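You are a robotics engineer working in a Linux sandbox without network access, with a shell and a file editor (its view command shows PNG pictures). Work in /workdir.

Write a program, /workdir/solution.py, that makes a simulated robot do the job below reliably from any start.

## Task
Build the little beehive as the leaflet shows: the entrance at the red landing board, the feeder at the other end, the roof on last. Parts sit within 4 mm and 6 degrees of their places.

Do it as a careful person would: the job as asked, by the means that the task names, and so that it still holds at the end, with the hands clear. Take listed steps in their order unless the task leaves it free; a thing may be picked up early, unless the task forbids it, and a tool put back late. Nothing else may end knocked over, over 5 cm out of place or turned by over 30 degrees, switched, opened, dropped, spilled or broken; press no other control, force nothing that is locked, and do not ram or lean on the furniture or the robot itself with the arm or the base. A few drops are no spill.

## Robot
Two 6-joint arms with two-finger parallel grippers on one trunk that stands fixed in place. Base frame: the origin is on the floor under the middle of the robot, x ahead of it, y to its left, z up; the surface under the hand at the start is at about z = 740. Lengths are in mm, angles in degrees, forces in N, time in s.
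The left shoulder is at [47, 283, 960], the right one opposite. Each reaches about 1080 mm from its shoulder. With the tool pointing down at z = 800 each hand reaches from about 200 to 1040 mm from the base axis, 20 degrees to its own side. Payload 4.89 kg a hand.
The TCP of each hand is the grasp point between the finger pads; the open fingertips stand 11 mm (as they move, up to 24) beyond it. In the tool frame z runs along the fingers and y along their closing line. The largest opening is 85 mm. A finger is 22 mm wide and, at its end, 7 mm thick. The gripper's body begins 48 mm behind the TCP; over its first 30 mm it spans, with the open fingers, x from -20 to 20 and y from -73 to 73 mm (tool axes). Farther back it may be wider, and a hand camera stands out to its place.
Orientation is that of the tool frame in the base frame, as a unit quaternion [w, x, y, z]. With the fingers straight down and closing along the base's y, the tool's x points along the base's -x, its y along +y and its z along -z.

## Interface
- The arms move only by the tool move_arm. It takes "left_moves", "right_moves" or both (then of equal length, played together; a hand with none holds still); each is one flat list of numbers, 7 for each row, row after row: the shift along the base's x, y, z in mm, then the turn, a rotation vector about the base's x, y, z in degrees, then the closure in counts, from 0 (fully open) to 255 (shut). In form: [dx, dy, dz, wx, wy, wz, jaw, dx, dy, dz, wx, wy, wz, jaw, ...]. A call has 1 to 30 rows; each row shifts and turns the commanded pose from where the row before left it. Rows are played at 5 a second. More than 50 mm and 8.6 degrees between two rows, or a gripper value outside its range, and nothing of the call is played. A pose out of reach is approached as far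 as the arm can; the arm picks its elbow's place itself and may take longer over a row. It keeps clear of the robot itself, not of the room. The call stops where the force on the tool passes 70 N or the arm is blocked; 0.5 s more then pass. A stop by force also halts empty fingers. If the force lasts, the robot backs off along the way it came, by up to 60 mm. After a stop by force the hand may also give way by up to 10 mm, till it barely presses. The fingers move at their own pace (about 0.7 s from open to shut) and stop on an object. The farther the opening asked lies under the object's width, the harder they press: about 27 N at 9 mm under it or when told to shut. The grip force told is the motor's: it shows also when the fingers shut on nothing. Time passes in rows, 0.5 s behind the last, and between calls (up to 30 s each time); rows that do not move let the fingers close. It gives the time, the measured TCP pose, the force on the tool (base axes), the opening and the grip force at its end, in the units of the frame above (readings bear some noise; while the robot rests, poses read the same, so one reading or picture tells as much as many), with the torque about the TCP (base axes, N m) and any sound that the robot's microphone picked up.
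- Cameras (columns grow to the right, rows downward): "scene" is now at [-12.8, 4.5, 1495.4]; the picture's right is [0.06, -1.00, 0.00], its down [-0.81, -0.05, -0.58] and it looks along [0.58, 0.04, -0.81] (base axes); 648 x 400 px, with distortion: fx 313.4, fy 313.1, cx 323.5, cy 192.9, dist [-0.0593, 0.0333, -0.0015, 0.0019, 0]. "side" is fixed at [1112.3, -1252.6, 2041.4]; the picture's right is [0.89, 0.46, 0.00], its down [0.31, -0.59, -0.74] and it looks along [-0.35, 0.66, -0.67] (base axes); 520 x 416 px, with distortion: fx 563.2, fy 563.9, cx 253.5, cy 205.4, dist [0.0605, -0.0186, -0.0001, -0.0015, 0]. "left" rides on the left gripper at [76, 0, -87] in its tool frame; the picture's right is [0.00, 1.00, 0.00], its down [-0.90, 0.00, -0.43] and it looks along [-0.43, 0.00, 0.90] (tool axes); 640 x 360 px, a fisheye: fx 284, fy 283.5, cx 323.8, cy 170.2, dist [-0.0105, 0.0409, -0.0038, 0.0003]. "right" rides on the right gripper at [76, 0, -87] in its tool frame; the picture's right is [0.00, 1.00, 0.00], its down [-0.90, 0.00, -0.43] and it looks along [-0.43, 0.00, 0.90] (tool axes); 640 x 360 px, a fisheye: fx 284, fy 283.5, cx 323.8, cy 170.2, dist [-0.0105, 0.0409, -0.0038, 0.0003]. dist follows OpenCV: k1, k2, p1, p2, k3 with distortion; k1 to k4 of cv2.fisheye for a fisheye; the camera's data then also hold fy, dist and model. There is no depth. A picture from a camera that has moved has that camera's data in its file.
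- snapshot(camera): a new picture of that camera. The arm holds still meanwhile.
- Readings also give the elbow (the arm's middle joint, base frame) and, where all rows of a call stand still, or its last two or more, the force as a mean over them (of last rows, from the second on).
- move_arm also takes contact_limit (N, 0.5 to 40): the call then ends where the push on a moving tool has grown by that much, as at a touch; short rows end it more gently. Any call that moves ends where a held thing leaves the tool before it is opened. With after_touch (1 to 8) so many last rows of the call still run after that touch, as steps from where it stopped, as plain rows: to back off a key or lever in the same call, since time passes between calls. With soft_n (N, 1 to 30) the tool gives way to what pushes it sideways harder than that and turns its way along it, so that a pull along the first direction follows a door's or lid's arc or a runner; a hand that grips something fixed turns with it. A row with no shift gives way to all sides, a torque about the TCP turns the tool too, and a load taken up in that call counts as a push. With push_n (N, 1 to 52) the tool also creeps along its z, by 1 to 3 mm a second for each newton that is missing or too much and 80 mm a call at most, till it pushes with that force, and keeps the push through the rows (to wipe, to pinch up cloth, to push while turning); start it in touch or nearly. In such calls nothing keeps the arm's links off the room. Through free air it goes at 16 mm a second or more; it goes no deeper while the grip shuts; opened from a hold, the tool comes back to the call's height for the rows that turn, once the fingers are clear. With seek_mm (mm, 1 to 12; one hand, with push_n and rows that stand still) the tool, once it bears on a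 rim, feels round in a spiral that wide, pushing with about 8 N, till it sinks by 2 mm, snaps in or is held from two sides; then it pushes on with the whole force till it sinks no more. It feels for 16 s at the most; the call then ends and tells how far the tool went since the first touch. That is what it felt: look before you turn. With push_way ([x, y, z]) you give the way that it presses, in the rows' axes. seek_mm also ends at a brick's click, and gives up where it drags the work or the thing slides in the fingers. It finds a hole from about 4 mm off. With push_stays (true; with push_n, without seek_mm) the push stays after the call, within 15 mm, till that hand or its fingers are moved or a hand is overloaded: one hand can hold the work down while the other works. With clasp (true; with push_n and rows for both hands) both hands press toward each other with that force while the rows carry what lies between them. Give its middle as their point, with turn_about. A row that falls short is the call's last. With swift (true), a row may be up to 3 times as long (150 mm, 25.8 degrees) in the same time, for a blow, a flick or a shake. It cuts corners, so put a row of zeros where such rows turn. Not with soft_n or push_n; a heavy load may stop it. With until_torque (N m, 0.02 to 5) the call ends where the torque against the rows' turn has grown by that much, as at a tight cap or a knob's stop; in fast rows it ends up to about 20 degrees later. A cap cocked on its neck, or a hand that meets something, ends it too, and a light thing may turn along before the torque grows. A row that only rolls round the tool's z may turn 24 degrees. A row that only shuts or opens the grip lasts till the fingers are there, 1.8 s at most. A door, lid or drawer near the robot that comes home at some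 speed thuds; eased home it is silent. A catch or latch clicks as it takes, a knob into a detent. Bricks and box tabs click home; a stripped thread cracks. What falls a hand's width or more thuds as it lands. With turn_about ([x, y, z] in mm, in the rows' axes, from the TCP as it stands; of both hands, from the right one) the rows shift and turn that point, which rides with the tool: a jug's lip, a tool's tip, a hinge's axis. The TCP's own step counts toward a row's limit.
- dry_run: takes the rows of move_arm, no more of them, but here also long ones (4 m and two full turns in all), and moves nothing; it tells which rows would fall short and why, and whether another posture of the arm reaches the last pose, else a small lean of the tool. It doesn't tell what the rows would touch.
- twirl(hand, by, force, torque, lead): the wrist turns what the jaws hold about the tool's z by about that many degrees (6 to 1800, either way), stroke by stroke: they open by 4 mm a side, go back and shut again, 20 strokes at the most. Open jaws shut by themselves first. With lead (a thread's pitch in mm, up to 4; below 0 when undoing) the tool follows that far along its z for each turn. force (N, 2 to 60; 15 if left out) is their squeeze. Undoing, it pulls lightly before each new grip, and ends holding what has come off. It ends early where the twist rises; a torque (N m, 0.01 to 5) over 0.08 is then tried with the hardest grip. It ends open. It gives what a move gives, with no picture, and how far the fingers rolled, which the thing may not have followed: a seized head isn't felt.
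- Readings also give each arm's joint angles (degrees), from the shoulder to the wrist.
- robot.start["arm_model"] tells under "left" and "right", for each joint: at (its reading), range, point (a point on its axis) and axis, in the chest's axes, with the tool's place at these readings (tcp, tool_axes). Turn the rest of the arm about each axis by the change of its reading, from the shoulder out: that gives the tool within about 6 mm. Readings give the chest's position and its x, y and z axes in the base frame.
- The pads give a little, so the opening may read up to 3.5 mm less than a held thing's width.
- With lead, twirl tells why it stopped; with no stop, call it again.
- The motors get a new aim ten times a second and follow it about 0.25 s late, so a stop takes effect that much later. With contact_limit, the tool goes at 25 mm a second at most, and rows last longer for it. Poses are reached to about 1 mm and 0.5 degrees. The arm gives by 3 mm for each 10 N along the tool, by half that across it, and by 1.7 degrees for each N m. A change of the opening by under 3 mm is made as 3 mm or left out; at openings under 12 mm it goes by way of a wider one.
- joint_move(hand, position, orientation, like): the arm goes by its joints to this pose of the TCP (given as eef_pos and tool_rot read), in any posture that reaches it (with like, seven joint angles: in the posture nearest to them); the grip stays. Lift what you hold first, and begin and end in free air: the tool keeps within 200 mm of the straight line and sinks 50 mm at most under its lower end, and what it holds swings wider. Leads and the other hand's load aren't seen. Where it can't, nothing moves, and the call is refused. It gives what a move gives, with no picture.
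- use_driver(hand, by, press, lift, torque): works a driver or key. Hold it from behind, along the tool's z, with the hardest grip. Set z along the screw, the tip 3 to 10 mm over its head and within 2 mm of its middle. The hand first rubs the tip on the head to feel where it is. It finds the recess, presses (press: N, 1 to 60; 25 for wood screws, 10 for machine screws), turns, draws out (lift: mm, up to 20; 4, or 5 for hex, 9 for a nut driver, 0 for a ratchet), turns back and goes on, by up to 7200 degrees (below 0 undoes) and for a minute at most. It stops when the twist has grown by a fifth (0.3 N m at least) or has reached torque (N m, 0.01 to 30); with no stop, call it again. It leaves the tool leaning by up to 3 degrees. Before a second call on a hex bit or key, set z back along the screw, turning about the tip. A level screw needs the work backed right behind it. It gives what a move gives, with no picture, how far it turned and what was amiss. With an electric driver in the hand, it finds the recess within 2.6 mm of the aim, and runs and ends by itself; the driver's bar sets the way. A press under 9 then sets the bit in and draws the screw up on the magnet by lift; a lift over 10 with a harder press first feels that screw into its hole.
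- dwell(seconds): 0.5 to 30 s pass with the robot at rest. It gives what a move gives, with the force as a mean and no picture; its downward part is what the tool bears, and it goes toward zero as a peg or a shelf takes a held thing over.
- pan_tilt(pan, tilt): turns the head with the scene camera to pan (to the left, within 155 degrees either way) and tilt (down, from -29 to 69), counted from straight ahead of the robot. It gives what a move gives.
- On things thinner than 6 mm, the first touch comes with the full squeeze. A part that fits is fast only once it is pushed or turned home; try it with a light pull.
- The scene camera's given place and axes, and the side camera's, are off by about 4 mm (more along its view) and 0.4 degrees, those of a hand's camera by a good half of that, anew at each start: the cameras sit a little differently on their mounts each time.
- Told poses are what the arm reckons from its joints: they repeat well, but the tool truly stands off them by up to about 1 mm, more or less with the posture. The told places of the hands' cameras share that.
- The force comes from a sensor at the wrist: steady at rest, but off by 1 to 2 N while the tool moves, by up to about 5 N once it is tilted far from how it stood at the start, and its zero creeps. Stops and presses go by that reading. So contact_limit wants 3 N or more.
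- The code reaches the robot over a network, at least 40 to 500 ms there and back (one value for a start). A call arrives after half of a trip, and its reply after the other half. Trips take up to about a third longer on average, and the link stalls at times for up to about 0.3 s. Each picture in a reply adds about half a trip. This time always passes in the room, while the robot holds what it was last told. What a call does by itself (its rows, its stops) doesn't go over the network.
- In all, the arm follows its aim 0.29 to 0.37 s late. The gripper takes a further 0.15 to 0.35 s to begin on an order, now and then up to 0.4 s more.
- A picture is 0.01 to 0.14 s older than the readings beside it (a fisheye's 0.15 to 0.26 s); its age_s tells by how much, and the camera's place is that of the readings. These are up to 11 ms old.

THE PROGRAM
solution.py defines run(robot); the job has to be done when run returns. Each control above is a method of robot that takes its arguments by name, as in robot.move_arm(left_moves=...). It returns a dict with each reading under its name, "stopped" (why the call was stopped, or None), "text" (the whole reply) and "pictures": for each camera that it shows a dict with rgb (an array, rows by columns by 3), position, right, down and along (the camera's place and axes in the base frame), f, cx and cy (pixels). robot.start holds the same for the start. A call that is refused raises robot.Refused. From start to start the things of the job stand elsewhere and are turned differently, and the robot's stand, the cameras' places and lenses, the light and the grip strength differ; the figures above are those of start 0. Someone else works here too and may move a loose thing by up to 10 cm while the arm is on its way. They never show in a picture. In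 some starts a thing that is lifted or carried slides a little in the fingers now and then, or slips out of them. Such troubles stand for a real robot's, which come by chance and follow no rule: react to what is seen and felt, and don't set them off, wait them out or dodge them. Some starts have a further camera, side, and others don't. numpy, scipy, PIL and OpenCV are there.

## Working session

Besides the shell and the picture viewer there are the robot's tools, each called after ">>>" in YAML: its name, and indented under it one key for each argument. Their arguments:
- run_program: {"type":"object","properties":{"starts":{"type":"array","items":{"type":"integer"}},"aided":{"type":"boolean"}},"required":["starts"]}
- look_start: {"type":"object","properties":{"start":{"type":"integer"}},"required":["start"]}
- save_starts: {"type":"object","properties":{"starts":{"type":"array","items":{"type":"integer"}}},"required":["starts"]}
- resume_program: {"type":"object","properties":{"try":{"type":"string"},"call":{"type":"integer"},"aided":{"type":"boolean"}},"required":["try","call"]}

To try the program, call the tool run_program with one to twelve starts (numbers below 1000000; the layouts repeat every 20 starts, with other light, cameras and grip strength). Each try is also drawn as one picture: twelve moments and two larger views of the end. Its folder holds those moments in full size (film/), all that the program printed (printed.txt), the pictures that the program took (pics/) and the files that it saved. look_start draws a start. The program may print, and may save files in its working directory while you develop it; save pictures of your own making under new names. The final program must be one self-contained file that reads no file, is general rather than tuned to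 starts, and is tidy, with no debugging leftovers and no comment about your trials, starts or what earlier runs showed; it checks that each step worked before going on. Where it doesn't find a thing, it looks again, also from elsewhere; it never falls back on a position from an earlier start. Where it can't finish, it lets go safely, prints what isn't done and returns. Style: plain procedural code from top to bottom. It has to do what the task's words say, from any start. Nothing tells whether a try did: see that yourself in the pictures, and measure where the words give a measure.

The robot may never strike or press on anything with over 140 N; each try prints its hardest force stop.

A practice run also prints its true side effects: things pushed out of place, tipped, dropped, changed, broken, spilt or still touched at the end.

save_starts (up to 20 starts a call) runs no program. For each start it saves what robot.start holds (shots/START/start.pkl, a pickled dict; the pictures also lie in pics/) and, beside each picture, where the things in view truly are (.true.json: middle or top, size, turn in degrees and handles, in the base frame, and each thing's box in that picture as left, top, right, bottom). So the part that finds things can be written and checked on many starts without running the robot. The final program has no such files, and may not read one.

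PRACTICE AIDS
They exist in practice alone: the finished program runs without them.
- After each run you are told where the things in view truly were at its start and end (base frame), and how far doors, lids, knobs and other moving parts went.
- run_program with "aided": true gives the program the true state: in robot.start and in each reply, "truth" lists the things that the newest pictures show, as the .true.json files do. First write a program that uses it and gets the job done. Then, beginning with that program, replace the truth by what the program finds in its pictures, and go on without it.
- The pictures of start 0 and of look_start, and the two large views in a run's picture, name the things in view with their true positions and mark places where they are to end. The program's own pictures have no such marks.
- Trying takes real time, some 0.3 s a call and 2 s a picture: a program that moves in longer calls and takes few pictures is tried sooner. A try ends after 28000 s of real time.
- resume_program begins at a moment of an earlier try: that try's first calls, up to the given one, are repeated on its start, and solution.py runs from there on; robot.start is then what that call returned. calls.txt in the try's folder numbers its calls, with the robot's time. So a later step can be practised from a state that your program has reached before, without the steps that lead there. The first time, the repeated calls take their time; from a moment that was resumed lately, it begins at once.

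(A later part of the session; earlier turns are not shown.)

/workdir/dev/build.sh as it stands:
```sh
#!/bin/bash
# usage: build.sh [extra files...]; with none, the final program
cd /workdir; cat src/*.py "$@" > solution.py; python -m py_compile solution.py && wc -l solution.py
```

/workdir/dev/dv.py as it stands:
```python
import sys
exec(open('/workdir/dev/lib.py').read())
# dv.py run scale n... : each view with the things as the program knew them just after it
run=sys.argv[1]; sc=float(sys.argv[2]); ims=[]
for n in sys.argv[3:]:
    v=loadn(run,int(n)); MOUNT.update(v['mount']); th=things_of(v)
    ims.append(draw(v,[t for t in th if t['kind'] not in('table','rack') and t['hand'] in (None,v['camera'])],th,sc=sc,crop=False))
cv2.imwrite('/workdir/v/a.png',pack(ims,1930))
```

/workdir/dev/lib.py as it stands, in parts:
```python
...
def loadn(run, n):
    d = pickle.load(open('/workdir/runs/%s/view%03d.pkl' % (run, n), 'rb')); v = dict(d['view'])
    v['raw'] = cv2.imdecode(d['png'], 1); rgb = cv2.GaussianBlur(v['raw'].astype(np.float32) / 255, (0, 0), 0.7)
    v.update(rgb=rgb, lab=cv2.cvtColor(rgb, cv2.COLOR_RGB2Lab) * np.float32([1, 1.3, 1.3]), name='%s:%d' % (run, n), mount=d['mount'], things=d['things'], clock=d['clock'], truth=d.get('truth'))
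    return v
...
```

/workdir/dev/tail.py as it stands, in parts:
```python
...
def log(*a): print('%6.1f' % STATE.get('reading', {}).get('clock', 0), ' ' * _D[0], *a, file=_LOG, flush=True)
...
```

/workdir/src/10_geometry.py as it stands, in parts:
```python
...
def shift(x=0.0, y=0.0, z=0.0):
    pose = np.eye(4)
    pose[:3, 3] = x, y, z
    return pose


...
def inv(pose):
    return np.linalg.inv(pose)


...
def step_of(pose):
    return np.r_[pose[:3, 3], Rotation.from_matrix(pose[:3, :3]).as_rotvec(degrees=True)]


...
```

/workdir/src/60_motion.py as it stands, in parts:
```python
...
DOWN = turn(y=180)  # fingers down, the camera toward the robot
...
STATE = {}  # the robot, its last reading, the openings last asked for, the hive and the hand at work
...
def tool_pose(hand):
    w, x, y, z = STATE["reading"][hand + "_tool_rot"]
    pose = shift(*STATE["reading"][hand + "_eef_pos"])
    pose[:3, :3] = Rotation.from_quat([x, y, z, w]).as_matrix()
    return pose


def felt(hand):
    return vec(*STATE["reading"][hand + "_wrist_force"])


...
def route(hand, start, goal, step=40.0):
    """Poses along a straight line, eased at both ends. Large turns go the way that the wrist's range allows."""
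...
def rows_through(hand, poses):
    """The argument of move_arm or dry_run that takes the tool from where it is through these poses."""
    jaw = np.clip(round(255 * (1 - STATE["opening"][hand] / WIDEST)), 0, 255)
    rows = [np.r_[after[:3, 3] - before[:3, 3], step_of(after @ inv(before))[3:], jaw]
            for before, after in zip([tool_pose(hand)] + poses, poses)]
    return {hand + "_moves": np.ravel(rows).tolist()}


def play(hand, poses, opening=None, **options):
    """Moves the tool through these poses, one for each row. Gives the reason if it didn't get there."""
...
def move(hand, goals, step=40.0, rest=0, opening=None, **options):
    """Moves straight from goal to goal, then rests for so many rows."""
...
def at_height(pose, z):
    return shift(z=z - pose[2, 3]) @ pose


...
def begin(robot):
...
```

View /workdir/v/a.png

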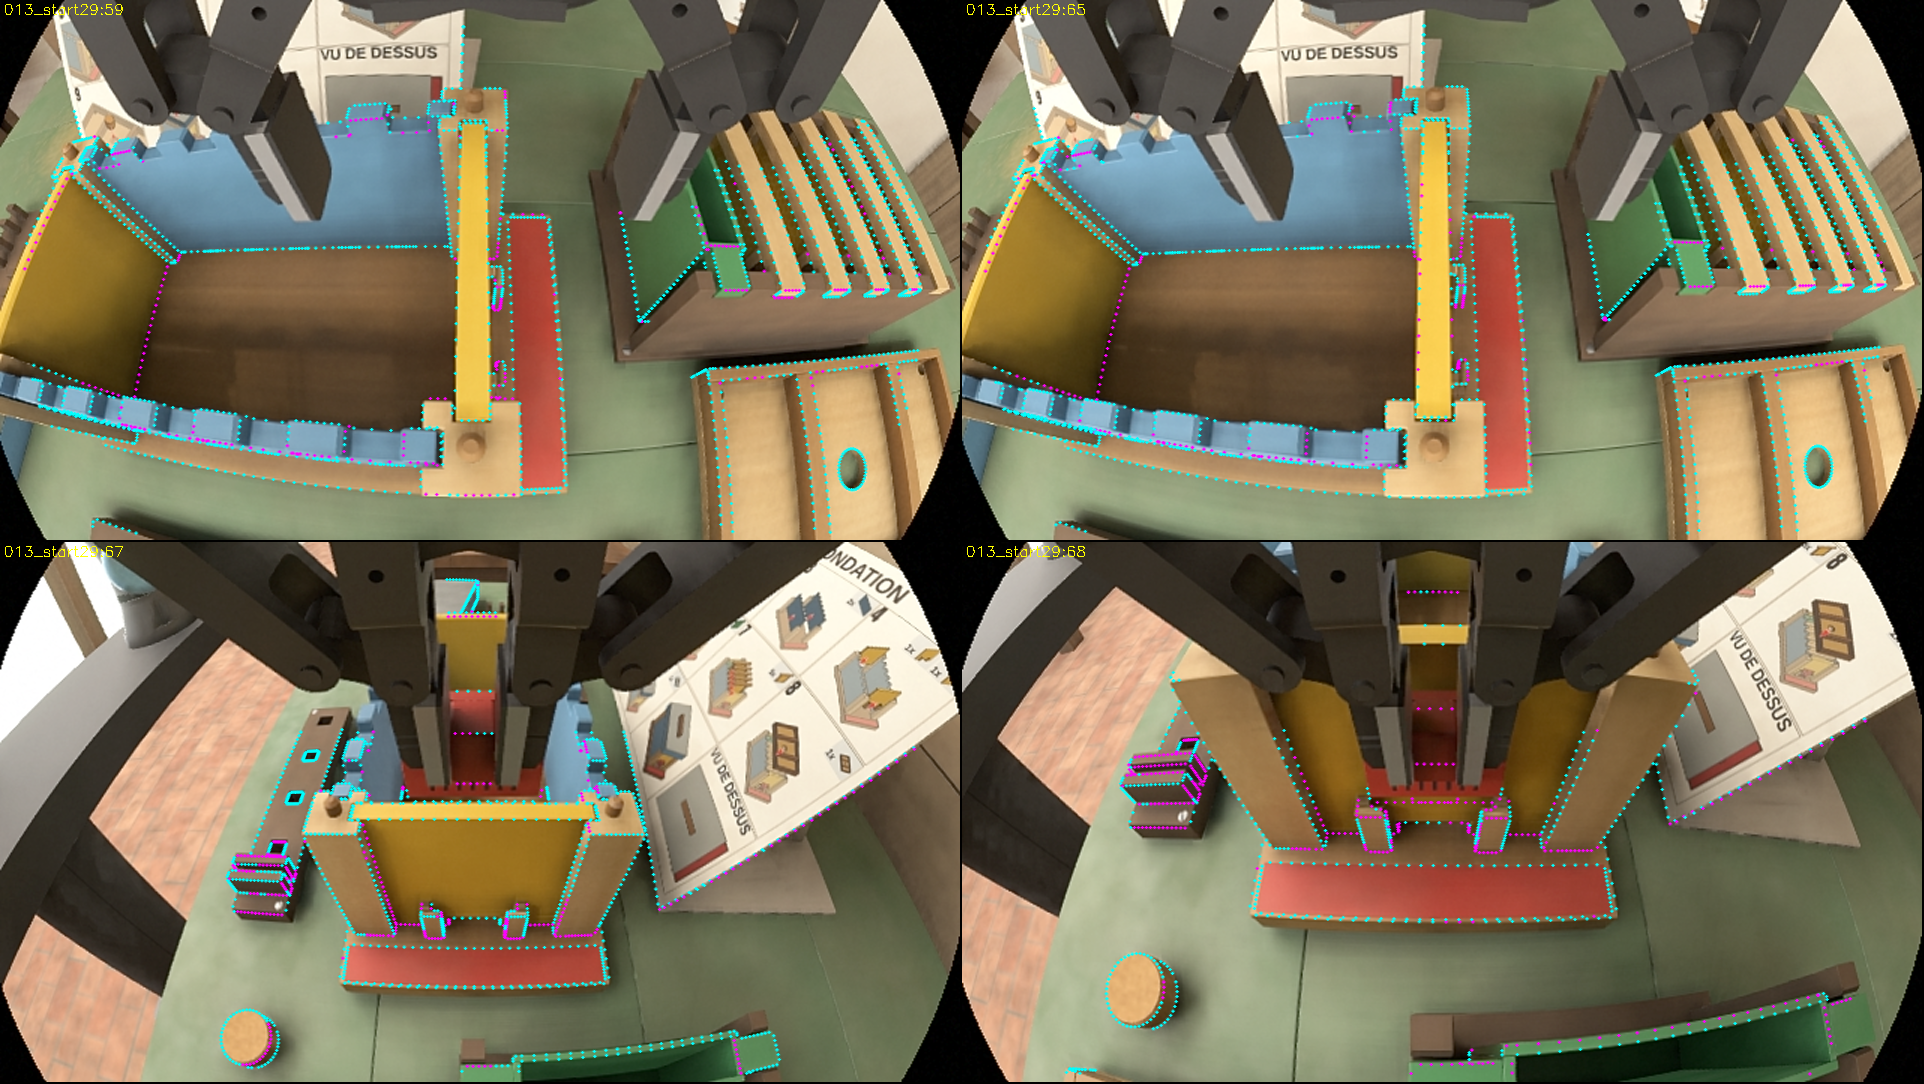

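```bash
cd /workdir; cat > dev/sl.py <<'E'
import sys,re,numpy as np
# first sight after each take: true offset against the pose assumed from the grip
for run in sys.argv[1:]:
    L=open('/workdir/runs/%s/log.txt'%run).read().split('\n'); first=False; out=[]
    for l in L:
        if '< take True' in l: first=True
        if 'TRUE' in l and first:
            first=False
            m=re.search(r'LOOK (\d+) (\w)\w+ TRUE (.*) off \[(.*)\] yaw (\S+) tilt (\S+)',l); off=np.array(eval(m[4]))
            if np.linalg.norm(off)>2 or float(m[6])>2: out.append('%s%s %s %s y%s t%s'%(m[2],m[1],m[3],off.tolist(),m[5],m[6]))
    print(run,' | '.join(out))
E
python dev/sl.py 013_start{13,15,16,17,18,20,22,23,27,29,31,34}; python - <<'E'
exec(open('/workdir/dev/lib.py').read())
v=loadn('013_start22',60)
for t in v['truth']: print(t)
E
```

```text
013_start13 l50 notched side wall [-0.6, 0.4, 2.3] y179.8 t0 | r92 crown board [-0.5, -0.5, -44.2] y179.9 t0
013_start15 l20 grooved post [0.3, 0.8, -4.0] y0.2 t1 | l53 plain end wall [0.1, -0.2, 2.3] y179.5 t0 | r61 entrance wall [-2.2, -0.8, 1.9] y0.5 t0 | r90 comb frame [0.1, 0.0, -3.0] y-90.2 t0
013_start16 r57 syrup feeder [-0.7, -0.5, 3.0] y90.2 t0 | r100 crown board [-0.0, -0.5, -43.3] y-179.7 t0 | l106 crown board [0.0, 0.3, -53.1] y-179.8 t0
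013_start17 r86 crown board [-1.6, -0.7, -45.2] y-179.6 t0 | l92 crown board [-0.5, -0.6, -52.0] y0.2 t0
013_start18 r61 comb frame [0.2, 0.9, 2.0] y89.9 t1 | r73 comb frame [-0.1, 0.4, -2.6] y-90.3 t0 | r81 crown board [0.0, -0.2, -7.0] y-179.9 t1 | r84 crown board [-0.7, -1.0, -43.9] y90.2 t0 | l90 crown board [1.1, 0.1, -52.8] y-179.6 t0
013_start20 r53 entrance slide [0.4, 1.1, -0.7] y0.1 t4 | r57 syrup feeder [2.0, -0.3, -1.3] y89.9 t0 | r84 crown board [-1.0, -0.0, -44.1] y179.7 t0 | l90 crown board [-0.3, -0.2, -53.2] y-0.2 t0
013_start22 l21 grooved post [-0.1, -0.1, -2.8] y0.0 t1 | r83 crown board [0.3, -0.0, -4.7] y-179.5 t1 | r86 crown board [1.4, -0.5, -43.8] y89.7 t0 | l92 crown board [-0.2, -1.2, -52.4] y0.2 t0
013_start23 r57 syrup feeder [-0.8, -0.0, -6.3] y90.3 t0
013_start27 l39 notched side wall [0.2, -0.7, 2.4] y179.8 t1 | l42 notched side wall [0.5, -1.2, -14.1] y179.8 t1 | l62 plain end wall [0.8, -0.3, 1.9] y-179.8 t0 | r78 comb frame [-0.3, -0.2, 2.0] y-89.9 t0 | r105 crown board [-1.4, -1.0, -44.2] y-90.1 t0 | l111 crown board [0.3, -0.6, -52.1] y180.0 t0
013_start29 r81 entrance slide [0.5, 2.4, -6.2] y0.9 t2
013_start31 l44 plain end wall [-0.8, 0.3, 2.6] y180.0 t0 | l50 entrance slide [-0.4, 2.5, -0.8] y0.1 t3 | r80 crown board [0.3, 0.3, 2.1] y-180.0 t0 | r87 crown board [0.8, 1.0, -39.0] y-179.6 t2
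013_start34 r64 entrance slide [0.1, 1.2, -0.4] y-0.2 t3 | r95 crown board [0.0, 0.1, -43.9] y179.4 t0 | l101 crown board [0.2, 0.6, -53.3] y179.8 t0
{'name': 'grooved post', 'centre': [552.0, -208.0, 816.0], 'size': [28.0, 28.0, 135.0], 'yaw': -90.0, 'tilt': 0, 'foot_top_z': [748.0, 883.0]}
{'name': 'grooved post', 'centre': [552.0, 28.0, 815.0], 'size': [28.0, 28.0, 135.0], 'yaw': 0.0, 'tilt': 0, 'foot_top_z': [748.0, 883.0]}
{'name': 'grooved post', 'centre': [418.0, 28.0, 815.0], 'size': [28.0, 28.0, 135.0], 'yaw': 90.0, 'tilt': 0, 'foot_top_z': [748.0, 883.0]}
{'name': 'grooved post', 'centre': [418.0, -208.0, 816.0], 'size': [28.0, 28.0, 135.0], 'yaw': -179.0, 'tilt': 0, 'foot_top_z': [748.0, 883.0]}
{'name': 'notched side wall', 'centre': [418.0, -89.0, 819.0], 'size': [219.0, 10.0, 110.0], 'yaw': -90.0, 'tilt': 0, 'foot_top_z': [764.0, 874.0]}
{'name': 'notched side wall', 'centre': [552.0, -89.0, 819.0], 'size': [219.0, 10.0, 110.0], 'yaw': -90.0, 'tilt': 0, 'foot_top_z': [764.0, 874.0]}
{'name': 'plain end wall', 'centre': [485.0, 29.0, 819.0], 'size': [117.0, 10.0, 110.0], 'yaw': 0.0, 'tilt': 0, 'foot_top_z': [764.0, 874.0]}
{'name': 'entrance wall', 'centre': [485.0, -212.0, 819.0], 'size': [117.0, 20.0, 110.0], 'yaw': 0.0, 'tilt': 0, 'foot_top_z': [764.0, 874.0]}
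{'name': 'entrance slide', 'centre': [485.0, -224.0, 787.0], 'size': [50.0, 22.0, 46.0], 'yaw': 0.0, 'tilt': 0, 'foot_top_z': [764.0, 810.0]}
{'name': 'syrup feeder', 'centre': [484.0, -1.0, 848.0], 'size': [24.0, 144.0, 94.0], 'yaw': 90.0, 'tilt': 0, 'foot_top_z': [801.0, 896.0]}
{'name': 'comb frame', 'centre': [552.0, -361.0, 800.0], 'size': [16.0, 144.0, 92.0], 'yaw': -90.0, 'tilt': 0, 'foot_top_z': [754.0, 846.0]}
{'name': 'comb frame', 'centre': [552.0, -397.0, 800.0], 'size': [16.0, 144.0, 92.0], 'yaw': -90.0, 'tilt': 0, 'foot_top_z': [754.0, 846.0]}
{'name': 'comb frame', 'centre': [552.0, -433.0, 800.0], 'size': [16.0, 144.0, 92.0], 'yaw': -90.0, 'tilt': 0, 'foot_top_z': [754.0, 846.0]}
{'name': 'comb frame', 'centre': [552.0, -469.0, 800.0], 'size': [16.0, 144.0, 92.0], 'yaw': -90.0, 'tilt': 0, 'foot_top_z': [754.0, 846.0]}
{'name': 'comb frame', 'centre': [552.0, -505.0, 800.0], 'size': [16.0, 144.0, 92.0], 'yaw': -90.0, 'tilt': 0, 'foot_top_z': [754.0, 846.0]}
{'name': 'crown board', 'centre': [348.0, -441.0, 752.0], 'size': [264.0, 162.0, 24.0], 'yaw': -87.0, 'tilt': 0, 'foot_top_z': [740.0, 764.0]}
```

```bash
cd /workdir; awk '$1>=783 && $1<=850' runs/013_start31/log.txt | cut -c1-250 | grep -v '^.\{7\} *\(> sight\|< sight\)' | head -60
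```

```text
 783.1     . 341 r 4  [433.7, 56.0, 921.3] err [0.0, 0.0, 0.0] [0.0, 0.0, 0.0] F [0.1, -0.2, -0.7] [0.03, -0.02, -0.01] w 85.3 0.0 
 783.1    < let_go None
 783.1    > sits (right, frame[434.1, 55.8, 781.4, -0.1, -0.0, -0.4]m0.72, floor[434.5, 110.4, 763.0, -0.0, -0.1, -90.1])
 783.1     LOOK 78 right 
 783.1     fit floor  d [-0.09, 0.06, -0.04, -0.0, -0.0, 0.12] sup 0.47 n 1402 [434.6, 110.5, 763.0, -0.0, -0.1, -90.0]
 783.1     fit frame  d [-1.1, -0.2, 0.48, 0.08, 0.3, -0.34] sup 0.74 n 70 [433.3, 56.4, 781.0, 0.0, 0.3, -0.3]
 783.1    < sits True frame[433.3, 56.4, 781.0, 0.0, 0.3, -0.3]m0.74
 783.1   < deliver True
 783.1  < fit_part True
 783.1  > fit_part (crown board, [0.0, 0.0, 110.0, 0.0, 0.0, 0.0])
 783.1   > choose 
 783.1   < choose (right, crown board[299.7, -245.1, 739.0, 0.1, -0.1, 95.5]m0.58, grip[-52.0, 0.0, 34.4, 180.0, 0.0, 90.0], [0.0, 0.0, 110.0, 0.0, 0.0, 180.0])
 783.1   > take (right, crown board[299.7, -245.1, 739.0, 0.1, -0.1, 95.5]m0.58, grip[-52.0, 0.0, 34.4, 180.0, 0.0, 90.0])
 788.2    . 344 r 19  [304.8, -297.8, 818.7] err [-0.0, -0.8, 0.4] [0.0, 0.5, 0.1] F [-0.3, -0.4, 0.0] [0.06, -0.05, 0.02] w 85.3 0.0 
 788.2    LOOK 79 right 
 788.2    fit crown board  d [0.67, -0.15, -0.22, 0.02, 0.02, 0.11] sup 0.61 n 351 [299.8, -244.5, 738.8, 0.1, -0.1, 95.6]
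 791.1    . 346 r 4  [304.9, -297.8, 818.7] err [0.1, 0.0, 0.0] [-0.0, -0.0, -0.0] F [-0.2, 0.0, 0.0] [0.0, -0.04, 0.02] w 28.4 0.0 
 792.4    . 347 r 3  [305.1, -296.4, 791.5] err [0.1, -0.1, 0.4] [0.2, -0.1, -0.1] F [0.1, -0.2, -0.3] [0.05, -0.01, 0.03] w 28.4 0.0 
 794.8    . 348 r 9 cl6 [305.1, -296.2, 772.2] err [0.2, 0.0, -0.9] [-0.3, -0.2, -0.1] F [0.0, -0.3, 0.3] [0.05, -0.03, 0.03] w 28.4 0.0 
 796.9    . 349 r 4  [305.0, -296.3, 772.1] err [-0.1, -0.1, -0.1] [-0.0, 0.1, 0.1] F [-1.2, 0.0, 3.1] [0.07, 0.31, 0.05] w 13.9 38.0 
 798.7    . 350 r 6  [305.6, -296.4, 797.6] err [0.6, -0.1, 0.5] [-0.0, -0.0, -0.1] F [-0.2, -0.2, -2.6] [-0.08, -0.07, 0.01] w 13.9 37.0 
 798.7   < take True crown board[0.2, 52.0, 33.5, 180.0, 0.0, 90.0]m0.61
 798.7   > deliver (crown board[0.2, 52.0, 33.5, 180.0, 0.0, 90.0]m0.61, floor[434.6, 110.5, 763.0, -0.0, -0.1, -90.0], [0.0, 0.0, 110.0, 0.0, 0.0, 180.0])
 798.7    > lower (crown board[0.2, 52.0, 33.5, 180.0, 0.0, 90.0]m0.61, floor[434.6, 110.5, 763.0, -0.0, -0.1, -90.0], [0.0, 0.0, 110.0, 0.0, 0.0, 180.0])
 802.9     . 351 r 17  [435.0, 59.3, 940.7] err [0.1, 0.6, 0.2] [0.3, -0.0, 0.2] F [-0.4, -0.6, -2.4] [-0.07, -0.08, -0.01] w 13.9 37.0 
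 805.0     . 352 r 7 cl8 [434.9, 58.7, 927.4] err [0.0, 0.0, -0.1] [0.1, -0.0, -0.0] F [0.0, 0.0, -2.2] [-0.13, -0.02, 0.03] w 13.9 37.0 
 805.0      LOOK 80 right TRUE crown board off [0.3, 0.3, 2.1] yaw -180.0 tilt 0
 805.0      fit crown board right d [-0.12, 0.42, -0.31, -0.11, 0.02, -0.04] sup 0.62 n 255 [0.1, 52.4, 33.1, -180.0, 0.1, 90.0]
 805.0      fit crown board right d [-0.13, 0.45, -0.34, -0.09, 0.02, -0.04] sup 0.62 n 255 [0.1, 52.5, 33.1, -180.0, 0.1, 90.0]
 805.0      fit crown board right d [-0.14, 0.47, -0.35, -0.08, 0.01, -0.05] sup 0.62 n 255 [0.1, 52.5, 33.1, -180.0, 0.1, 89.9]
 805.0      fit floor  d [0.0, 0.0, 0.0, 0.0, -0.0, 0.0] sup 0.00 n 1 [434.6, 110.5, 763.0, -0.0, -0.1, -90.0]
 807.5     . 354 r 7 cl8 [435.0, 58.2, 919.4] err [0.2, -0.1, 0.2] [-0.1, -0.0, 0.0] F [0.5, -0.5, -2.8] [-0.06, 0.03, 0.03] w 13.9 37.0 
 811.4     . 355 r 16 cl10 [435.2, 57.6, 905.6] err [0.5, -0.7, 2.4] [0.2, -0.1, 0.0] F [-0.9, -1.1, 5.3] [-0.14, 0.22, 0.01] w 13.9 37.0 
 811.4     height -0.47
 811.4    < lower True
 811.4    > let_go (crown board[0.1, 52.4, 33.1, -180.0, 0.1, 90.0]m0.61)
 813.5     . 356 r 4  [435.2, 57.5, 905.8] err [0.0, -0.1, 0.2] [-0.1, 0.1, -0.0] F [0.1, -0.5, -0.2] [0.09, -0.02, 0.02] w 18.3 0.0 
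 815.6     . 357 r 7  [435.0, 57.8, 948.3] err [-0.2, 0.2, -2.5] [-0.0, 0.0, 0.0] F [0.0, -0.1, -0.9] [0.03, -0.02, 0.02] w 18.3 0.0 
 817.9     . 358 r 4  [434.9, 57.9, 948.4] err [-0.1, 0.1, 0.1] [-0.0, 0.0, 0.0] F [0.2, -0.2, -0.3] [0.05, 0.01, 0.02] w 85.3 0.0 
 817.9    < let_go None
 817.9    > sits (right, crown board[435.2, 110.0, 872.5, -0.1, -0.1, 90.0]m0.61, floor[434.6, 110.5, 763.0, -0.0, -0.1, -90.0])
 817.9     LOOK 81 right 
 817.9     fit floor  d [0.0, 0.0, 0.0, 0.0, -0.0, 0.0] sup 0.00 n 1 [434.6, 110.5, 763.0, -0.0, -0.1, -90.0]
 817.9     fit crown board  d [-0.52, -0.33, -0.51, 0.06, -0.04, 0.06] sup 0.56 n 348 [435.0, 110.1, 872.5, 0.1, 0.0, 90.1]
 817.9    < sits True crown board[435.0, 110.1, 872.5, 0.1, 0.0, 90.1]m0.56
 817.9   < deliver True
 817.9  < fit_part True
 817.9  > fit_part (cork, [0.0, 0.0, 109.5, 0.0, 0.0, 0.0])
 817.9   > choose 
 817.9   < choose (right, cork[286.1, -32.2, 738.8, -0.0, 0.1, 150.0]m0.61, grip[-0.0, 0.0, 34.4, 180.0, 0.0, 120.0], [0.0, 0.0, 109.5, 0.0, 0.0, 180.0])
 817.9   > take (right, cork[286.1, -32.2, 738.8, -0.0, 0.1, 150.0]m0.61, grip[-0.0, 0.0, 34.4, 180.0, 0.0, 120.0])
 823.4    . 361 r 23  [292.8, -28.2, 852.1] err [6.9, 4.0, 33.8] [2.5, -9.1, -0.8] F [-1.1, -0.1, 4.5] [0.0, -0.4, -0.02] w 85.3 1.0 STOP row 21 (right hand): the force on the tool passed its limit at 76 N (the readings are from after the stop); the 
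 823.4   < take False cork[286.1, -32.2, 738.8, -0.0, 0.1, 150.0]m0.61
 823.4   > choose 
 823.4    > park (right)
 829.2     . 362 r 24  [429.0, -601.5, 1081.1] err [-1.0, -1.5, 2.1] [2.1, 0.2, 0.1] F [-0.1, 0.8, -0.5] [-0.11, -0.04, 0.01] w 85.3 0.0 
 829.2    < park None
 829.2   < choose (left, cork[286.1, -32.2, 738.8, -0.0, 0.1, 150.0]m0.61, grip[-0.0, 0.0, 34.4, 180.0, 0.0, 120.0], [0.0, 0.0, 109.5, 0.0, 0.0, 180.0])
 829.2   > measure_hive (left)
 834.4    . 364 l 22  [434.6, 110.3, 987.1] err [-0.0, -0.2, 0.1] [-0.1, -0.2, -0.2] F [0.2, 0.3, 0.9] [-0.03, 0.03, 0.01] w 85.3 0.0 
```

```bash
cd /workdir; awk '$1>=945 && $1<=1030' runs/013_start13/log.txt | cut -c1-230 | grep -v '^.\{7\} *\(> sight\|< sight\)' | head -50; ls runs/013_start13 | grep -v view; cat runs/013_start13/printed.txt
```

```text
 945.1     . 388 r 4  [435.8, 110.0, 949.5] err [0.0, 0.0, -0.2] [0.0, 0.0, -0.0] F [-0.6, -0.8, -0.4] [0.12, -0.08, 0.0] w 85.1 0.0 
 945.1    < let_go None
 945.1    > sits (right, cork[435.5, 110.3, 872.4, 0.1, -0.1, 89.8]m0.65, floor[435.3, 110.4, 763.6, 0.0, -0.1, -90.2])
 945.1     LOOK 94 right 
 945.1     fit floor  d [-0.13, 0.34, -0.06, 0.0, 0.0, -0.02] sup 0.62 n 322 [435.6, 110.6, 763.5, 0.0, -0.1, -90.2]
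 945.1     fit cork  d [-0.53, -0.11, -1.31, 0.28, 0.06, -0.0] sup 0.46 n 45 [435.6, 110.1, 871.7, 0.3, 0.1, 89.8]
 945.1    < sits True cork[435.6, 110.1, 871.7, 0.3, 0.1, 89.8]m0.46
 945.1   < deliver True
 945.1  < fit_part True
 945.1  > fit_part (roof, [0.0, 0.0, 103.5, 0.0, 0.0, 0.0])
 945.1   > choose 
 945.1    > park (right)
 951.3     . 390 r 23  [430.1, -600.3, 1079.0] err [0.1, -0.3, -0.5] [0.1, 0.0, 0.2] F [-0.4, 0.6, -0.8] [-0.09, -0.04, 0.0] w 85.1 0.0 
 951.3    < park None
 951.3    DRY-F left [314.6, 413.5, 802.8, -179.5, 0.1, -90.9] [435.6, 110.7, 930.8, -180.0, -0.1, -90.2]
 951.3    DRY-F left [314.6, 413.5, 802.8, -179.5, 0.1, -90.9] [435.6, 110.7, 930.8, 180.0, 0.1, 89.8]
 951.3    DRY-F left [314.6, 413.5, 802.8, 179.5, -0.1, 89.1] [435.6, 110.7, 930.8, -180.0, -0.1, -90.2]
 951.3    DRY-F left [314.6, 413.5, 802.8, 179.5, -0.1, 89.1] [435.6, 110.7, 930.8, 180.0, 0.1, 89.8]
 951.3   < choose (left, roof[315.1, 413.6, 739.1, 0.5, 0.1, -90.9]m0.58, grip[-4.5, 0.0, 65.7, 180.0, -15.0, -0.0], [0.0, 0.0, 103.5, 0.0, 0.0, 0.0])
 951.3   > measure_hive (left)
 958.2    . 396 l 23  [435.6, 111.5, 987.7] err [-0.0, 0.9, 0.2] [0.2, -0.1, 0.2] F [0.3, -0.8, 0.1] [0.13, 0.08, 0.01] w 84.8 0.0 
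 958.2    LOOK 95 left 
 965.6    . 398 l 30  [435.3, 111.3, 987.2] err [-0.3, 0.7, -0.3] [0.2, -0.2, -0.2] F [0.0, -0.8, -0.3] [0.12, 0.04, 0.0] w 84.8 0.0 
 966.6    . 399 l 1  [435.6, 110.2, 987.3] err [-0.0, -0.4, -0.2] [0.2, -0.2, -0.2] F [-0.1, -0.8, -0.5] [0.11, 0.03, -0.01] w 84.8 0.0 
 966.6    LOOK 96 left 
 966.6    fit floor  d [0.16, 0.14, -0.18, 0.0, 0.0, 0.07] sup 0.52 n 707 [435.8, 110.4, 763.4, 0.0, -0.1, -90.1]
 966.6   < measure_hive None
 966.6   > take (left, roof[315.1, 413.6, 739.1, 0.5, 0.1, -90.9]m0.58, grip[-4.5, 0.0, 65.7, 180.0, -15.0, -0.0])
 974.4    . 401 l 30  [314.2, 429.3, 888.2] err [-0.3, -0.2, 0.2] [0.2, -0.4, 0.2] F [0.5, -0.2, -0.7] [0.0, 0.1, -0.01] w 84.8 0.0 
 976.2    . 402 l 5  [313.8, 428.9, 848.5] err [-0.7, -0.6, 0.3] [0.1, 0.2, 0.2] F [0.4, 0.0, -0.9] [-0.03, 0.11, 0.01] w 84.8 0.0 
 976.2    LOOK 97 left 
 976.2    fit roof  d [-0.33, -0.26, -0.12, -0.05, -0.01, -0.1] sup 0.58 n 109 [314.9, 413.9, 739.0, 0.4, 0.1, -91.0]
 979.0    . 404 l 4  [313.8, 428.9, 848.5] err [0.0, 0.0, 0.0] [0.0, -0.0, -0.0] F [0.1, -0.1, -0.7] [-0.01, 0.07, 0.02] w 34.6 0.0 
 980.5    . 405 l 3  [314.8, 423.3, 822.1] err [0.4, 0.4, 0.1] [-0.3, 0.0, -0.1] F [0.2, 0.2, -1.2] [-0.07, 0.06, 0.0] w 34.6 0.0 
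 983.1    . 406 l 9 cl6 [315.0, 418.6, 804.2] err [0.5, 0.3, -0.4] [0.2, 0.2, -0.1] F [0.0, 0.1, -0.7] [-0.04, 0.06, 0.01] w 34.6 0.0 
 985.2    . 407 l 4  [315.0, 418.5, 804.2] err [0.0, -0.1, 0.0] [-0.0, 0.0, 0.3] F [0.3, -0.4, -1.0] [0.1, 0.09, 0.06] w 19.8 40.0 
 987.3    . 408 l 6  [314.2, 418.9, 829.5] err [-0.8, 0.4, 0.3] [-0.0, 0.0, 0.1] F [0.4, -0.2, -4.9] [0.01, 0.1, -0.04] w 19.8 41.0 
 987.3   < take True roof[-12.3, -0.0, 64.3, 180.0, -15.0, -0.0]m0.50
 987.3   > deliver (roof[-12.3, -0.0, 64.3, 180.0, -15.0, -0.0]m0.50, floor[435.8, 110.4, 763.4, 0.0, -0.1, -90.1], [0.0, 0.0, 103.5, 0.0, 0.0, 0.0])
 987.3    > lower (roof[-12.3, -0.0, 64.3, 180.0, -15.0, -0.0]m0.50, floor[435.8, 110.4, 763.4, 0.0, -0.1, -90.1], [0.0, 0.0, 103.5, 0.0, 0.0, 0.0])
 991.8     . 409 l 16  [436.6, 118.9, 998.8] err [0.9, 3.5, 11.2] [5.1, 0.6, -0.8] F [0.5, -0.2, -0.5] [0.0, 0.11, -0.03] w 0.0 30.0 STOP row 16 (left hand): the held thing left the tool; the commanded pose is now the measured one
 994.4     . 410 l 8 cl8 [436.7, 116.0, 974.5] err [1.0, 0.6, 0.4] [-1.0, -0.2, 0.3] F [0.5, -0.2, -0.7] [0.01, 0.13, -0.01] w 0.0 30.0 
 994.4    < lower False
 994.4    > lose (roof[-12.3, -0.0, 64.3, 180.0, -15.0, -0.0]m0.50)
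 994.4     > search_for (roof, [437.0, 110.1, 909.4, 0.2, -1.0, -89.8])
 997.9      . 411 l 13  [436.9, 109.5, 1059.3] err [-0.1, -0.6, -0.1] [-0.0, 0.0, -0.1] F [0.1, -0.7, 0.0] [0.11, 0.06, -0.01] w 85.1 0.0 
 997.9      LOOK 98 left 
1002.4      . 413 l 16  [436.6, 110.4, 1059.7] err [-0.4, 0.3, 0.3] [-0.1, 0.0, -0.2] F [0.5, -0.8, -0.1] [0.12, 0.11, 0.0] w 85.1 0.0 
1002.4      LOOK 99 left 
1007.0      . 415 l 16  [436.9, 110.4, 1059.7] err [-0.1, 0.3, 0.3] [-0.1, -0.1, 0.2] F [0.7, -0.9, -0.2] [0.14, 0.14, -0.02] w 85.1 0.0 
calls.txt
film
film.png
log.txt
pics
printed.txt
solution.py
Not fitted: roof
```

```bash
cd /workdir; python dev/dv.py 013_start13 1 98 99 100 101 102 103; awk '$1>=1007' runs/013_start13/log.txt | cut -c1-200 | grep -v '^.\{7\} *\(> sight\|< sight\|LOOK\|\. \|. park\|> find\)' | head -40; python - <<'E'
exec(open('/workdir/dev/lib.py').read())
for n in (97,98,101,110):
  v=loadn('013_start13',n)
  for t in v['truth']:
    if t['name'][:4] in ('roof','floo','crow') or 'roof' in t['name'] or 'cork' in t['name']: print(n,t)
print(set(t['name'] for t in v['truth']))
E
```

```text
1007.0      < find ()
1040.8      < find (roof[519.6, 397.5, 744.4, -0.8, 0.1, -171.5]m0.26)
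1040.8     < search_for True
1040.8    < lose None
1040.8   < deliver False
1040.8   > choose 
1048.7   < choose (left, roof[519.6, 397.5, 744.4, -0.8, 0.1, -171.5]m0.26, grip[0.0, -0.0, 63.8, 180.0, 0.0, -0.0], [0.0, 0.0, 103.5, 0.0, 0.0, 0.0])
1048.7   > take (left, roof[519.6, 397.5, 744.4, -0.8, 0.1, -171.5]m0.26, grip[0.0, -0.0, 63.8, 180.0, 0.0, -0.0])
1053.5    fit roof  d [-0.77, -0.49, 0.04, -0.01, 0.01, -0.1] sup 0.13 n 144 [520.3, 398.1, 744.4, -0.8, 0.1, -171.6]
1053.5    > lose (roof[520.3, 398.1, 744.4, -0.8, 0.1, -171.6]m0.11)
1053.5     > search_for (roof, [520.3, 398.1, 744.4, -0.8, 0.1, -171.6])
1068.1      < find ()
1101.8      < find ()
1142.0      < find ()
1142.0     < search_for False
1142.0    < lose None
1142.0   < take False roof[520.3, 398.1, 744.4, -0.8, 0.1, -171.6]m0.11
1142.0   > search_for (roof)
1179.1    < find (roof[518.5, 397.4, 744.5, -0.7, 0.1, -171.8]m0.28)
1179.1   < search_for True
1179.1   > choose 
1179.1   < choose (left, roof[518.5, 397.4, 744.5, -0.7, 0.1, -171.8]m0.28, grip[0.0, -0.0, 63.8, 180.0, 0.0, -0.0], [0.0, 0.0, 103.5, 0.0, 0.0, 0.0])
1179.1   > take (left, roof[518.5, 397.4, 744.5, -0.7, 0.1, -171.8]m0.28, grip[0.0, -0.0, 63.8, 180.0, 0.0, -0.0])
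1187.6    fit roof  d [0.29, -0.27, 0.0, -0.0, 0.0, 0.15] sup 0.14 n 144 [518.2, 397.6, 744.5, -0.7, 0.1, -171.6]
1187.6    > lose (roof[518.2, 397.6, 744.5, -0.7, 0.1, -171.6]m0.13)
1187.6     > search_for (roof, [518.2, 397.6, 744.5, -0.7, 0.1, -171.6])
1202.2      < find ()
1236.3      < find ()
1277.1      < find ()
1277.1     < search_for False
1277.1    < lose None
1277.1   < take False roof[518.2, 397.6, 744.5, -0.7, 0.1, -171.6]m0.13
1277.1   > search_for (roof)
1314.5    < find (roof[518.8, 397.4, 744.7, -0.7, 0.0, -171.7]m0.28)
1314.5   < search_for True
1314.5   > choose 
1314.5   < choose (left, roof[518.8, 397.4, 744.7, -0.7, 0.0, -171.7]m0.28, grip[0.0, -0.0, 63.8, 180.0, 0.0, -0.0], [0.0, 0.0, 103.5, 0.0, 0.0, 0.0])
1314.5   > take (left, roof[518.8, 397.4, 744.7, -0.7, 0.0, -171.7]m0.28, grip[0.0, -0.0, 63.8, 180.0, 0.0, -0.0])
1323.1    fit roof  d [0.86, -0.28, 0.01, -0.0, 0.01, 0.12] sup 0.14 n 144 [518.0, 397.5, 744.7, -0.7, 0.0, -171.6]
1323.1    > lose (roof[518.0, 397.5, 744.7, -0.7, 0.0, -171.6]m0.11)
97 {'name': 'crown board', 'centre': [435.0, 110.0, 886.0], 'size': [264.0, 162.0, 24.0], 'yaw': -90.0, 'tilt': 0, 'foot_top_z': [874.0, 898.0]}
98 {'name': 'crown board', 'centre': [449.0, 65.0, 891.0], 'size': [264.0, 162.0, 24.0], 'yaw': -89.0, 'tilt': 2, 'foot_top_z': [874.0, 907.0]}
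101 {'name': 'crown board', 'centre': [449.0, 65.0, 891.0], 'size': [264.0, 162.0, 24.0], 'yaw': -89.0, 'tilt': 2, 'foot_top_z': [874.0, 907.0]}
110 {'name': 'crown board', 'centre': [449.0, 65.0, 891.0], 'size': [264.0, 162.0, 24.0], 'yaw': -89.0, 'tilt': 2, 'foot_top_z': [874.0, 907.0]}
{'plain end wall', 'entrance wall', 'entrance slide', 'grooved post', 'comb frame', 'crown board', 'notched side wall', 'syrup feeder'}
```

View /workdir/v/a.png

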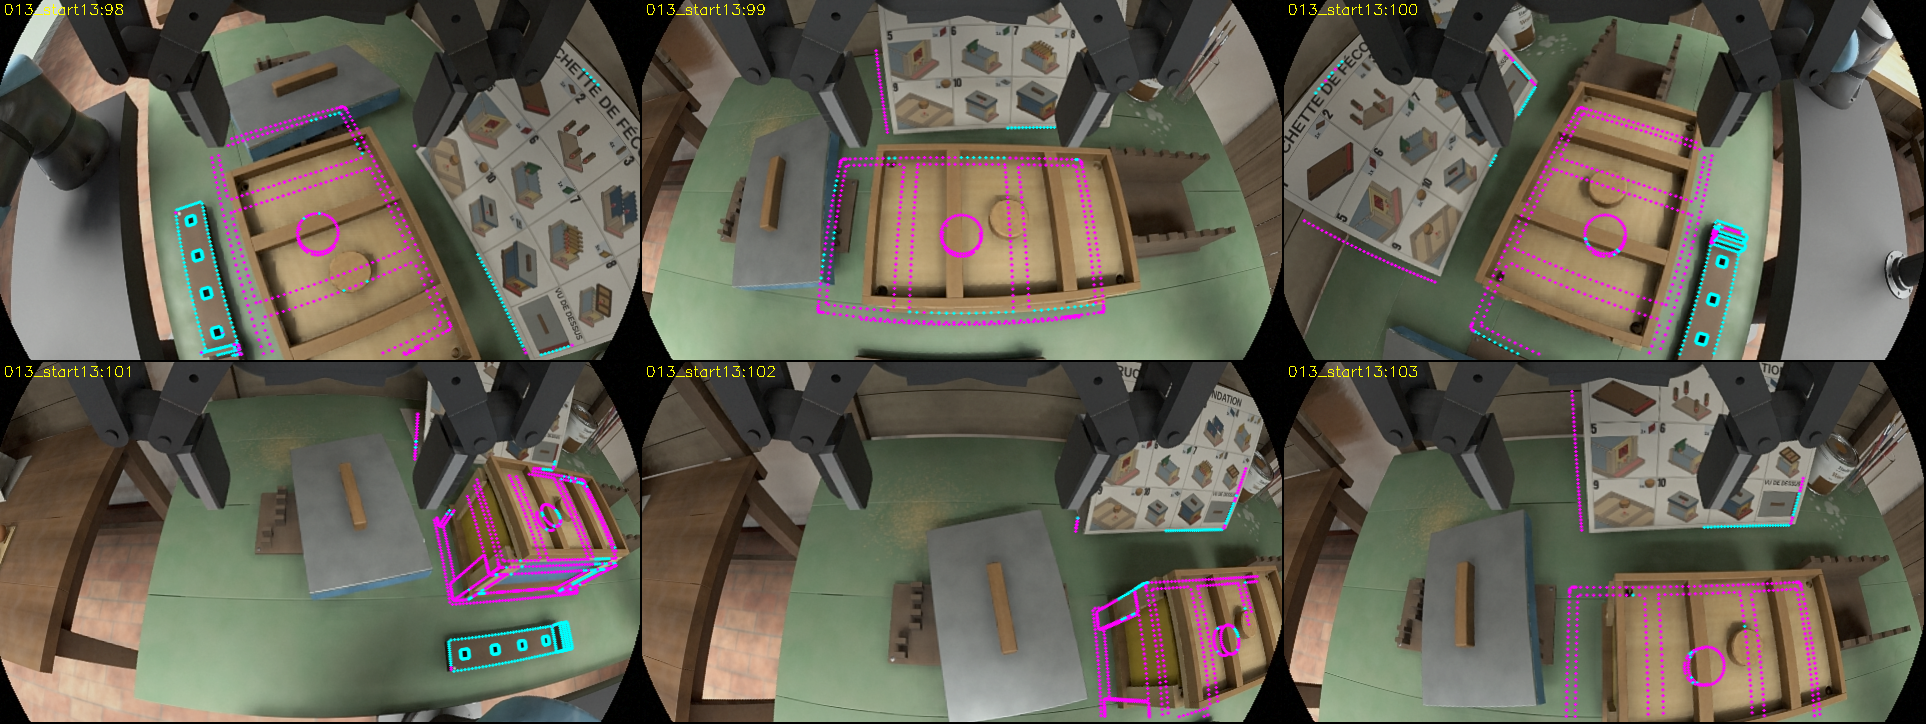

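```bash
cd /workdir; ls runs/013_start13/film; sed -n 405,412p runs/013_start13/calls.txt | cut -c1-1500; grep -n 'STOP row.*held' -B6 runs/013_start{31,16,15}/log.txt | grep -v 'lower\|deliver' | cut -c1-220
```

```text
00_0s.png
01_43s.png
02_114s.png
03_165s.png
04_265s.png
05_377s.png
06_591s.png
07_820s.png
08_1019s.png
09_1193s.png
10_1474s.png
11_1695s.png
405 980.5 s move_arm
406 983.1 s move_arm
407 985.2 s move_arm
408 987.3 s move_arm
409 991.8 s move_arm
410 994.4 s move_arm
411 997.9 s move_arm
412 998.2 s snapshot
runs/013_start31/log.txt-1047- 990.5    . 440 l 9 cl6 [319.2, 468.0, 804.4] err [0.4, 0.4, -0.2] [0.1, -0.0, -0.1] F [1.0, 0.3, 0.2] [0.0, 0.11, -0.02] w 33.6 0.0 
runs/013_start31/log.txt-1048- 992.3    . 441 l 4  [319.1, 467.9, 804.5] err [-0.1, -0.1, 0.1] [-0.1, 0.1, -0.0] F [0.3, -0.6, 0.2] [0.29, 0.21, 0.16] w 20.0 37.0 
runs/013_start31/log.txt-1049- 994.2    . 442 l 6  [319.0, 467.7, 829.4] err [-0.1, -0.2, -0.1] [0.1, -0.1, 0.0] F [0.7, 0.0, -4.5] [0.02, 0.08, -0.02] w 20.0 37.0 
runs/013_start31/log.txt-1050- 994.2   < take True roof[12.2, 0.0, 64.5, 180.0, -15.0, 180.0]m0.45
runs/013_start31/log.txt:1053: 998.4     . 443 l 17  [428.1, 130.2, 1009.9] err [-3.2, 15.1, 20.6] [8.7, -0.1, 0.9] F [0.5, -0.5, 0.2] [0.05, 0.08, -0.01] w 0.0 30.0 STOP row 17 (left hand): the held thing left the tool;
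--
runs/013_start16/log.txt-505- 494.3    . 217 r 12 cl6 [601.4, -214.2, 844.7] err [-0.0, 0.1, -0.3] [-0.0, -0.0, -0.2] F [0.1, 0.1, 0.1] [0.0, 0.01, 0.01] w 8.4 0.0 
runs/013_start16/log.txt-506- 496.2    . 218 r 4  [601.4, -214.2, 844.7] err [0.0, 0.0, 0.0] [0.0, -0.0, 0.0] F [-0.1, 0.0, 0.1] [0.03, -0.04, 0.02] w 2.8 27.0 
runs/013_start16/log.txt-507- 498.0    . 219 r 6  [601.3, -214.2, 870.3] err [-0.1, 0.0, 0.6] [0.0, -0.0, 0.0] F [-0.4, 0.2, -0.6] [-0.04, -0.06, -0.02] w 0.0 23.0 
runs/013_start16/log.txt-508- 498.0   < take True feeder[0.0, 10.9, 93.9, 180.0, 0.0, 180.0]m0.43
runs/013_start16/log.txt:511: 498.7     . 220 r 30  [601.0, -214.0, 874.5] err [62.5, -287.2, -123.5] [-0.3, 0.9, 170.3] F [-0.2, 0.2, -0.4] [-0.02, -0.02, -0.01] w 0.0 24.0 STOP row 1 (right hand): the held thing left t
--
runs/013_start16/log.txt-773- 717.6    . 324 r 10 cl6 [601.4, -332.1, 851.7] err [-0.2, 0.4, 0.0] [0.0, -0.2, -0.2] F [-0.1, -0.2, 0.0] [0.02, -0.01, 0.0] w 22.0 0.0 
runs/013_start16/log.txt-774- 719.6    . 325 r 4  [601.7, -332.1, 851.8] err [0.3, 0.0, 0.1] [0.0, 0.5, 0.5] F [-0.4, -0.1, -0.4] [-0.01, -0.01, 0.0] w 15.6 32.0 
runs/013_start16/log.txt-775- 721.5    . 326 r 6  [601.3, -331.9, 876.9] err [-0.4, 0.2, 0.1] [0.0, -0.1, 0.0] F [-0.2, -0.4, -1.4] [0.05, -0.01, -0.03] w 15.6 32.0 
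runs/013_start16/log.txt-776- 721.5   < take True frame[-0.2, 0.0, 98.4, 180.0, 0.0, 180.0]m0.79
runs/013_start16/log.txt:779: 723.1     . 327 r 17  [600.5, -326.9, 1002.5] err [65.4, -283.5, -0.3] [-0.1, 0.2, 0.2] F [0.1, 0.3, -0.1] [-0.02, 0.02, 0.0] w 0.0 25.0 STOP row 6 (right hand): the held thing left the tool
--
runs/013_start16/log.txt-851- 786.3    . 357 r 9 cl6 [399.9, -381.0, 772.9] err [0.7, 0.2, -0.7] [0.1, -0.1, 0.0] F [-0.4, -0.3, -0.2] [0.05, -0.04, 0.0] w 28.0 0.0 
runs/013_start16/log.txt-852- 788.2    . 358 r 4  [399.6, -380.9, 772.9] err [-0.3, 0.1, 0.0] [-0.5, 0.0, -0.0] F [-6.5, 1.8, 13.6] [0.03, 0.02, 0.05] w 14.0 32.0 
runs/013_start16/log.txt-853- 790.0    . 359 r 6  [399.6, -381.2, 798.5] err [0.0, -0.3, 0.6] [0.0, 0.0, -0.0] F [-0.5, -0.1, -3.4] [-0.12, -0.05, -0.02] w 14.0 32.0 
runs/013_start16/log.txt-854- 790.0   < take True crown board[0.7, 52.0, 33.7, 180.0, 0.0, 90.0]m0.64
runs/013_start16/log.txt:857: 791.2     . 360 r 17  [399.4, -381.1, 866.7] err [-136.0, -339.9, -74.4] [0.0, -0.1, -3.9] F [-0.5, -0.4, -0.8] [0.05, -0.07, -0.01] w 0.0 24.0 STOP row 3 (right hand): the held thing left t
--
runs/013_start15/log.txt-276- 299.9    . 120 l 12 cl6 [751.5, 316.4, 854.4] err [0.1, 0.2, 0.1] [-0.0, -0.3, 0.1] F [0.3, -0.1, 0.3] [0.01, 0.04, 0.01] w 21.6 0.0 
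runs/013_start15/log.txt-277- 302.2    . 121 l 4  [751.5, 316.4, 854.5] err [0.0, 0.0, 0.1] [0.0, 0.0, 0.0] F [0.2, -0.3, 0.3] [0.02, 0.07, -0.01] w 10.0 41.0 
runs/013_start15/log.txt-278- 304.2    . 122 l 6  [751.3, 316.3, 879.1] err [-0.2, -0.1, -0.4] [0.0, 0.0, 0.0] F [0.2, -0.1, -1.3] [0.01, 0.04, -0.01] w 10.0 41.0 
runs/013_start15/log.txt-279- 304.2   < take True side wall[0.2, 0.0, 106.5, 180.0, 0.0, 180.0]m0.54
runs/013_start15/log.txt:282: 306.0     . 123 l 30  [751.3, 316.4, 1003.8] err [180.0, 302.0, -9.5] [-0.5, 0.2, 177.1] F [0.3, 0.1, 0.1] [-0.02, 0.05, -0.01] w 0.0 33.0 STOP row 5 (left hand): the held thing left the too
```

```bash
cd /workdir; cat > dev/x1.py <<'E'
def run(robot):
    begin(robot)
    def P(*v):
        T=shift(*v[:3]); T[:3,:3]=Rotation.from_euler('xyz',v[3:],degrees=True).as_matrix(); return T
    def rep(tag):
        R=STATE['reading']; print(tag, np.round(R['clock'],1), np.round(step_of(tool_pose('left')@inv(DOWN))[3:],1), np.round(tool_pose('left')[:3,3],1), R['left_joint angles'], np.round(felt('left'),1), R['stopped'])
    print(robot.start['arm_model']['left']['range'])
    move('right',[shift(430,-600,1080)@DOWN])
    roof=P(314.9,413.9,739,0.4,0.1,-91); grip=P(-4.5,0,65.7,180,-15,0)
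    g=roof@grip
    move('left',[at_height(g,1000),shift(z=25)@g]); rep('start')
    goal=at_height(P(435.6,110.4,0,0,0,-90.1)@grip,987.6)
    s=tool_pose('left')
    poses=route('left',s,at_height(s,987.6),45)+route('left',at_height(s,987.6),goal,45)
    print(robot.dry_run(**rows_through('left',poses))['text'])
    for p in poses:
        play('left',[p]); rep(str(np.round(p[:3,3],1)))
    for n in (6,8,10,13,16):
        move('left',[at_height(s,987.6),s],rest=2); t=STATE['reading']['clock']
        play('left',poses[:n]); rep('n%d %.1f'%(n,STATE['reading']['clock']-t)+str(np.round(poses[n-1][:3,3],1))); print(STATE['reading']['text'][:300])
    g0=P(314.6,413.5,802.8,-179.5,0.1,-90.9); e0=P(435.6,110.7,930.8,-180,-.1,-90.2)
    poses, height = [tool_pose('left')], 1080
    for goal in (at_height(poses[0], height), at_height(g0, height), g0, at_height(g0, height), at_height(e0, height), e0):
        poses += route('left', poses[-1], goal)[::-8][::-1]
    print([np.round(p[:3,3]).tolist() for p in poses[1:]]); print(robot.dry_run(**rows_through('left', poses[1:]))["text"])
E
dev/build.sh dev/x1.py
```

```text
1351 solution.py
```

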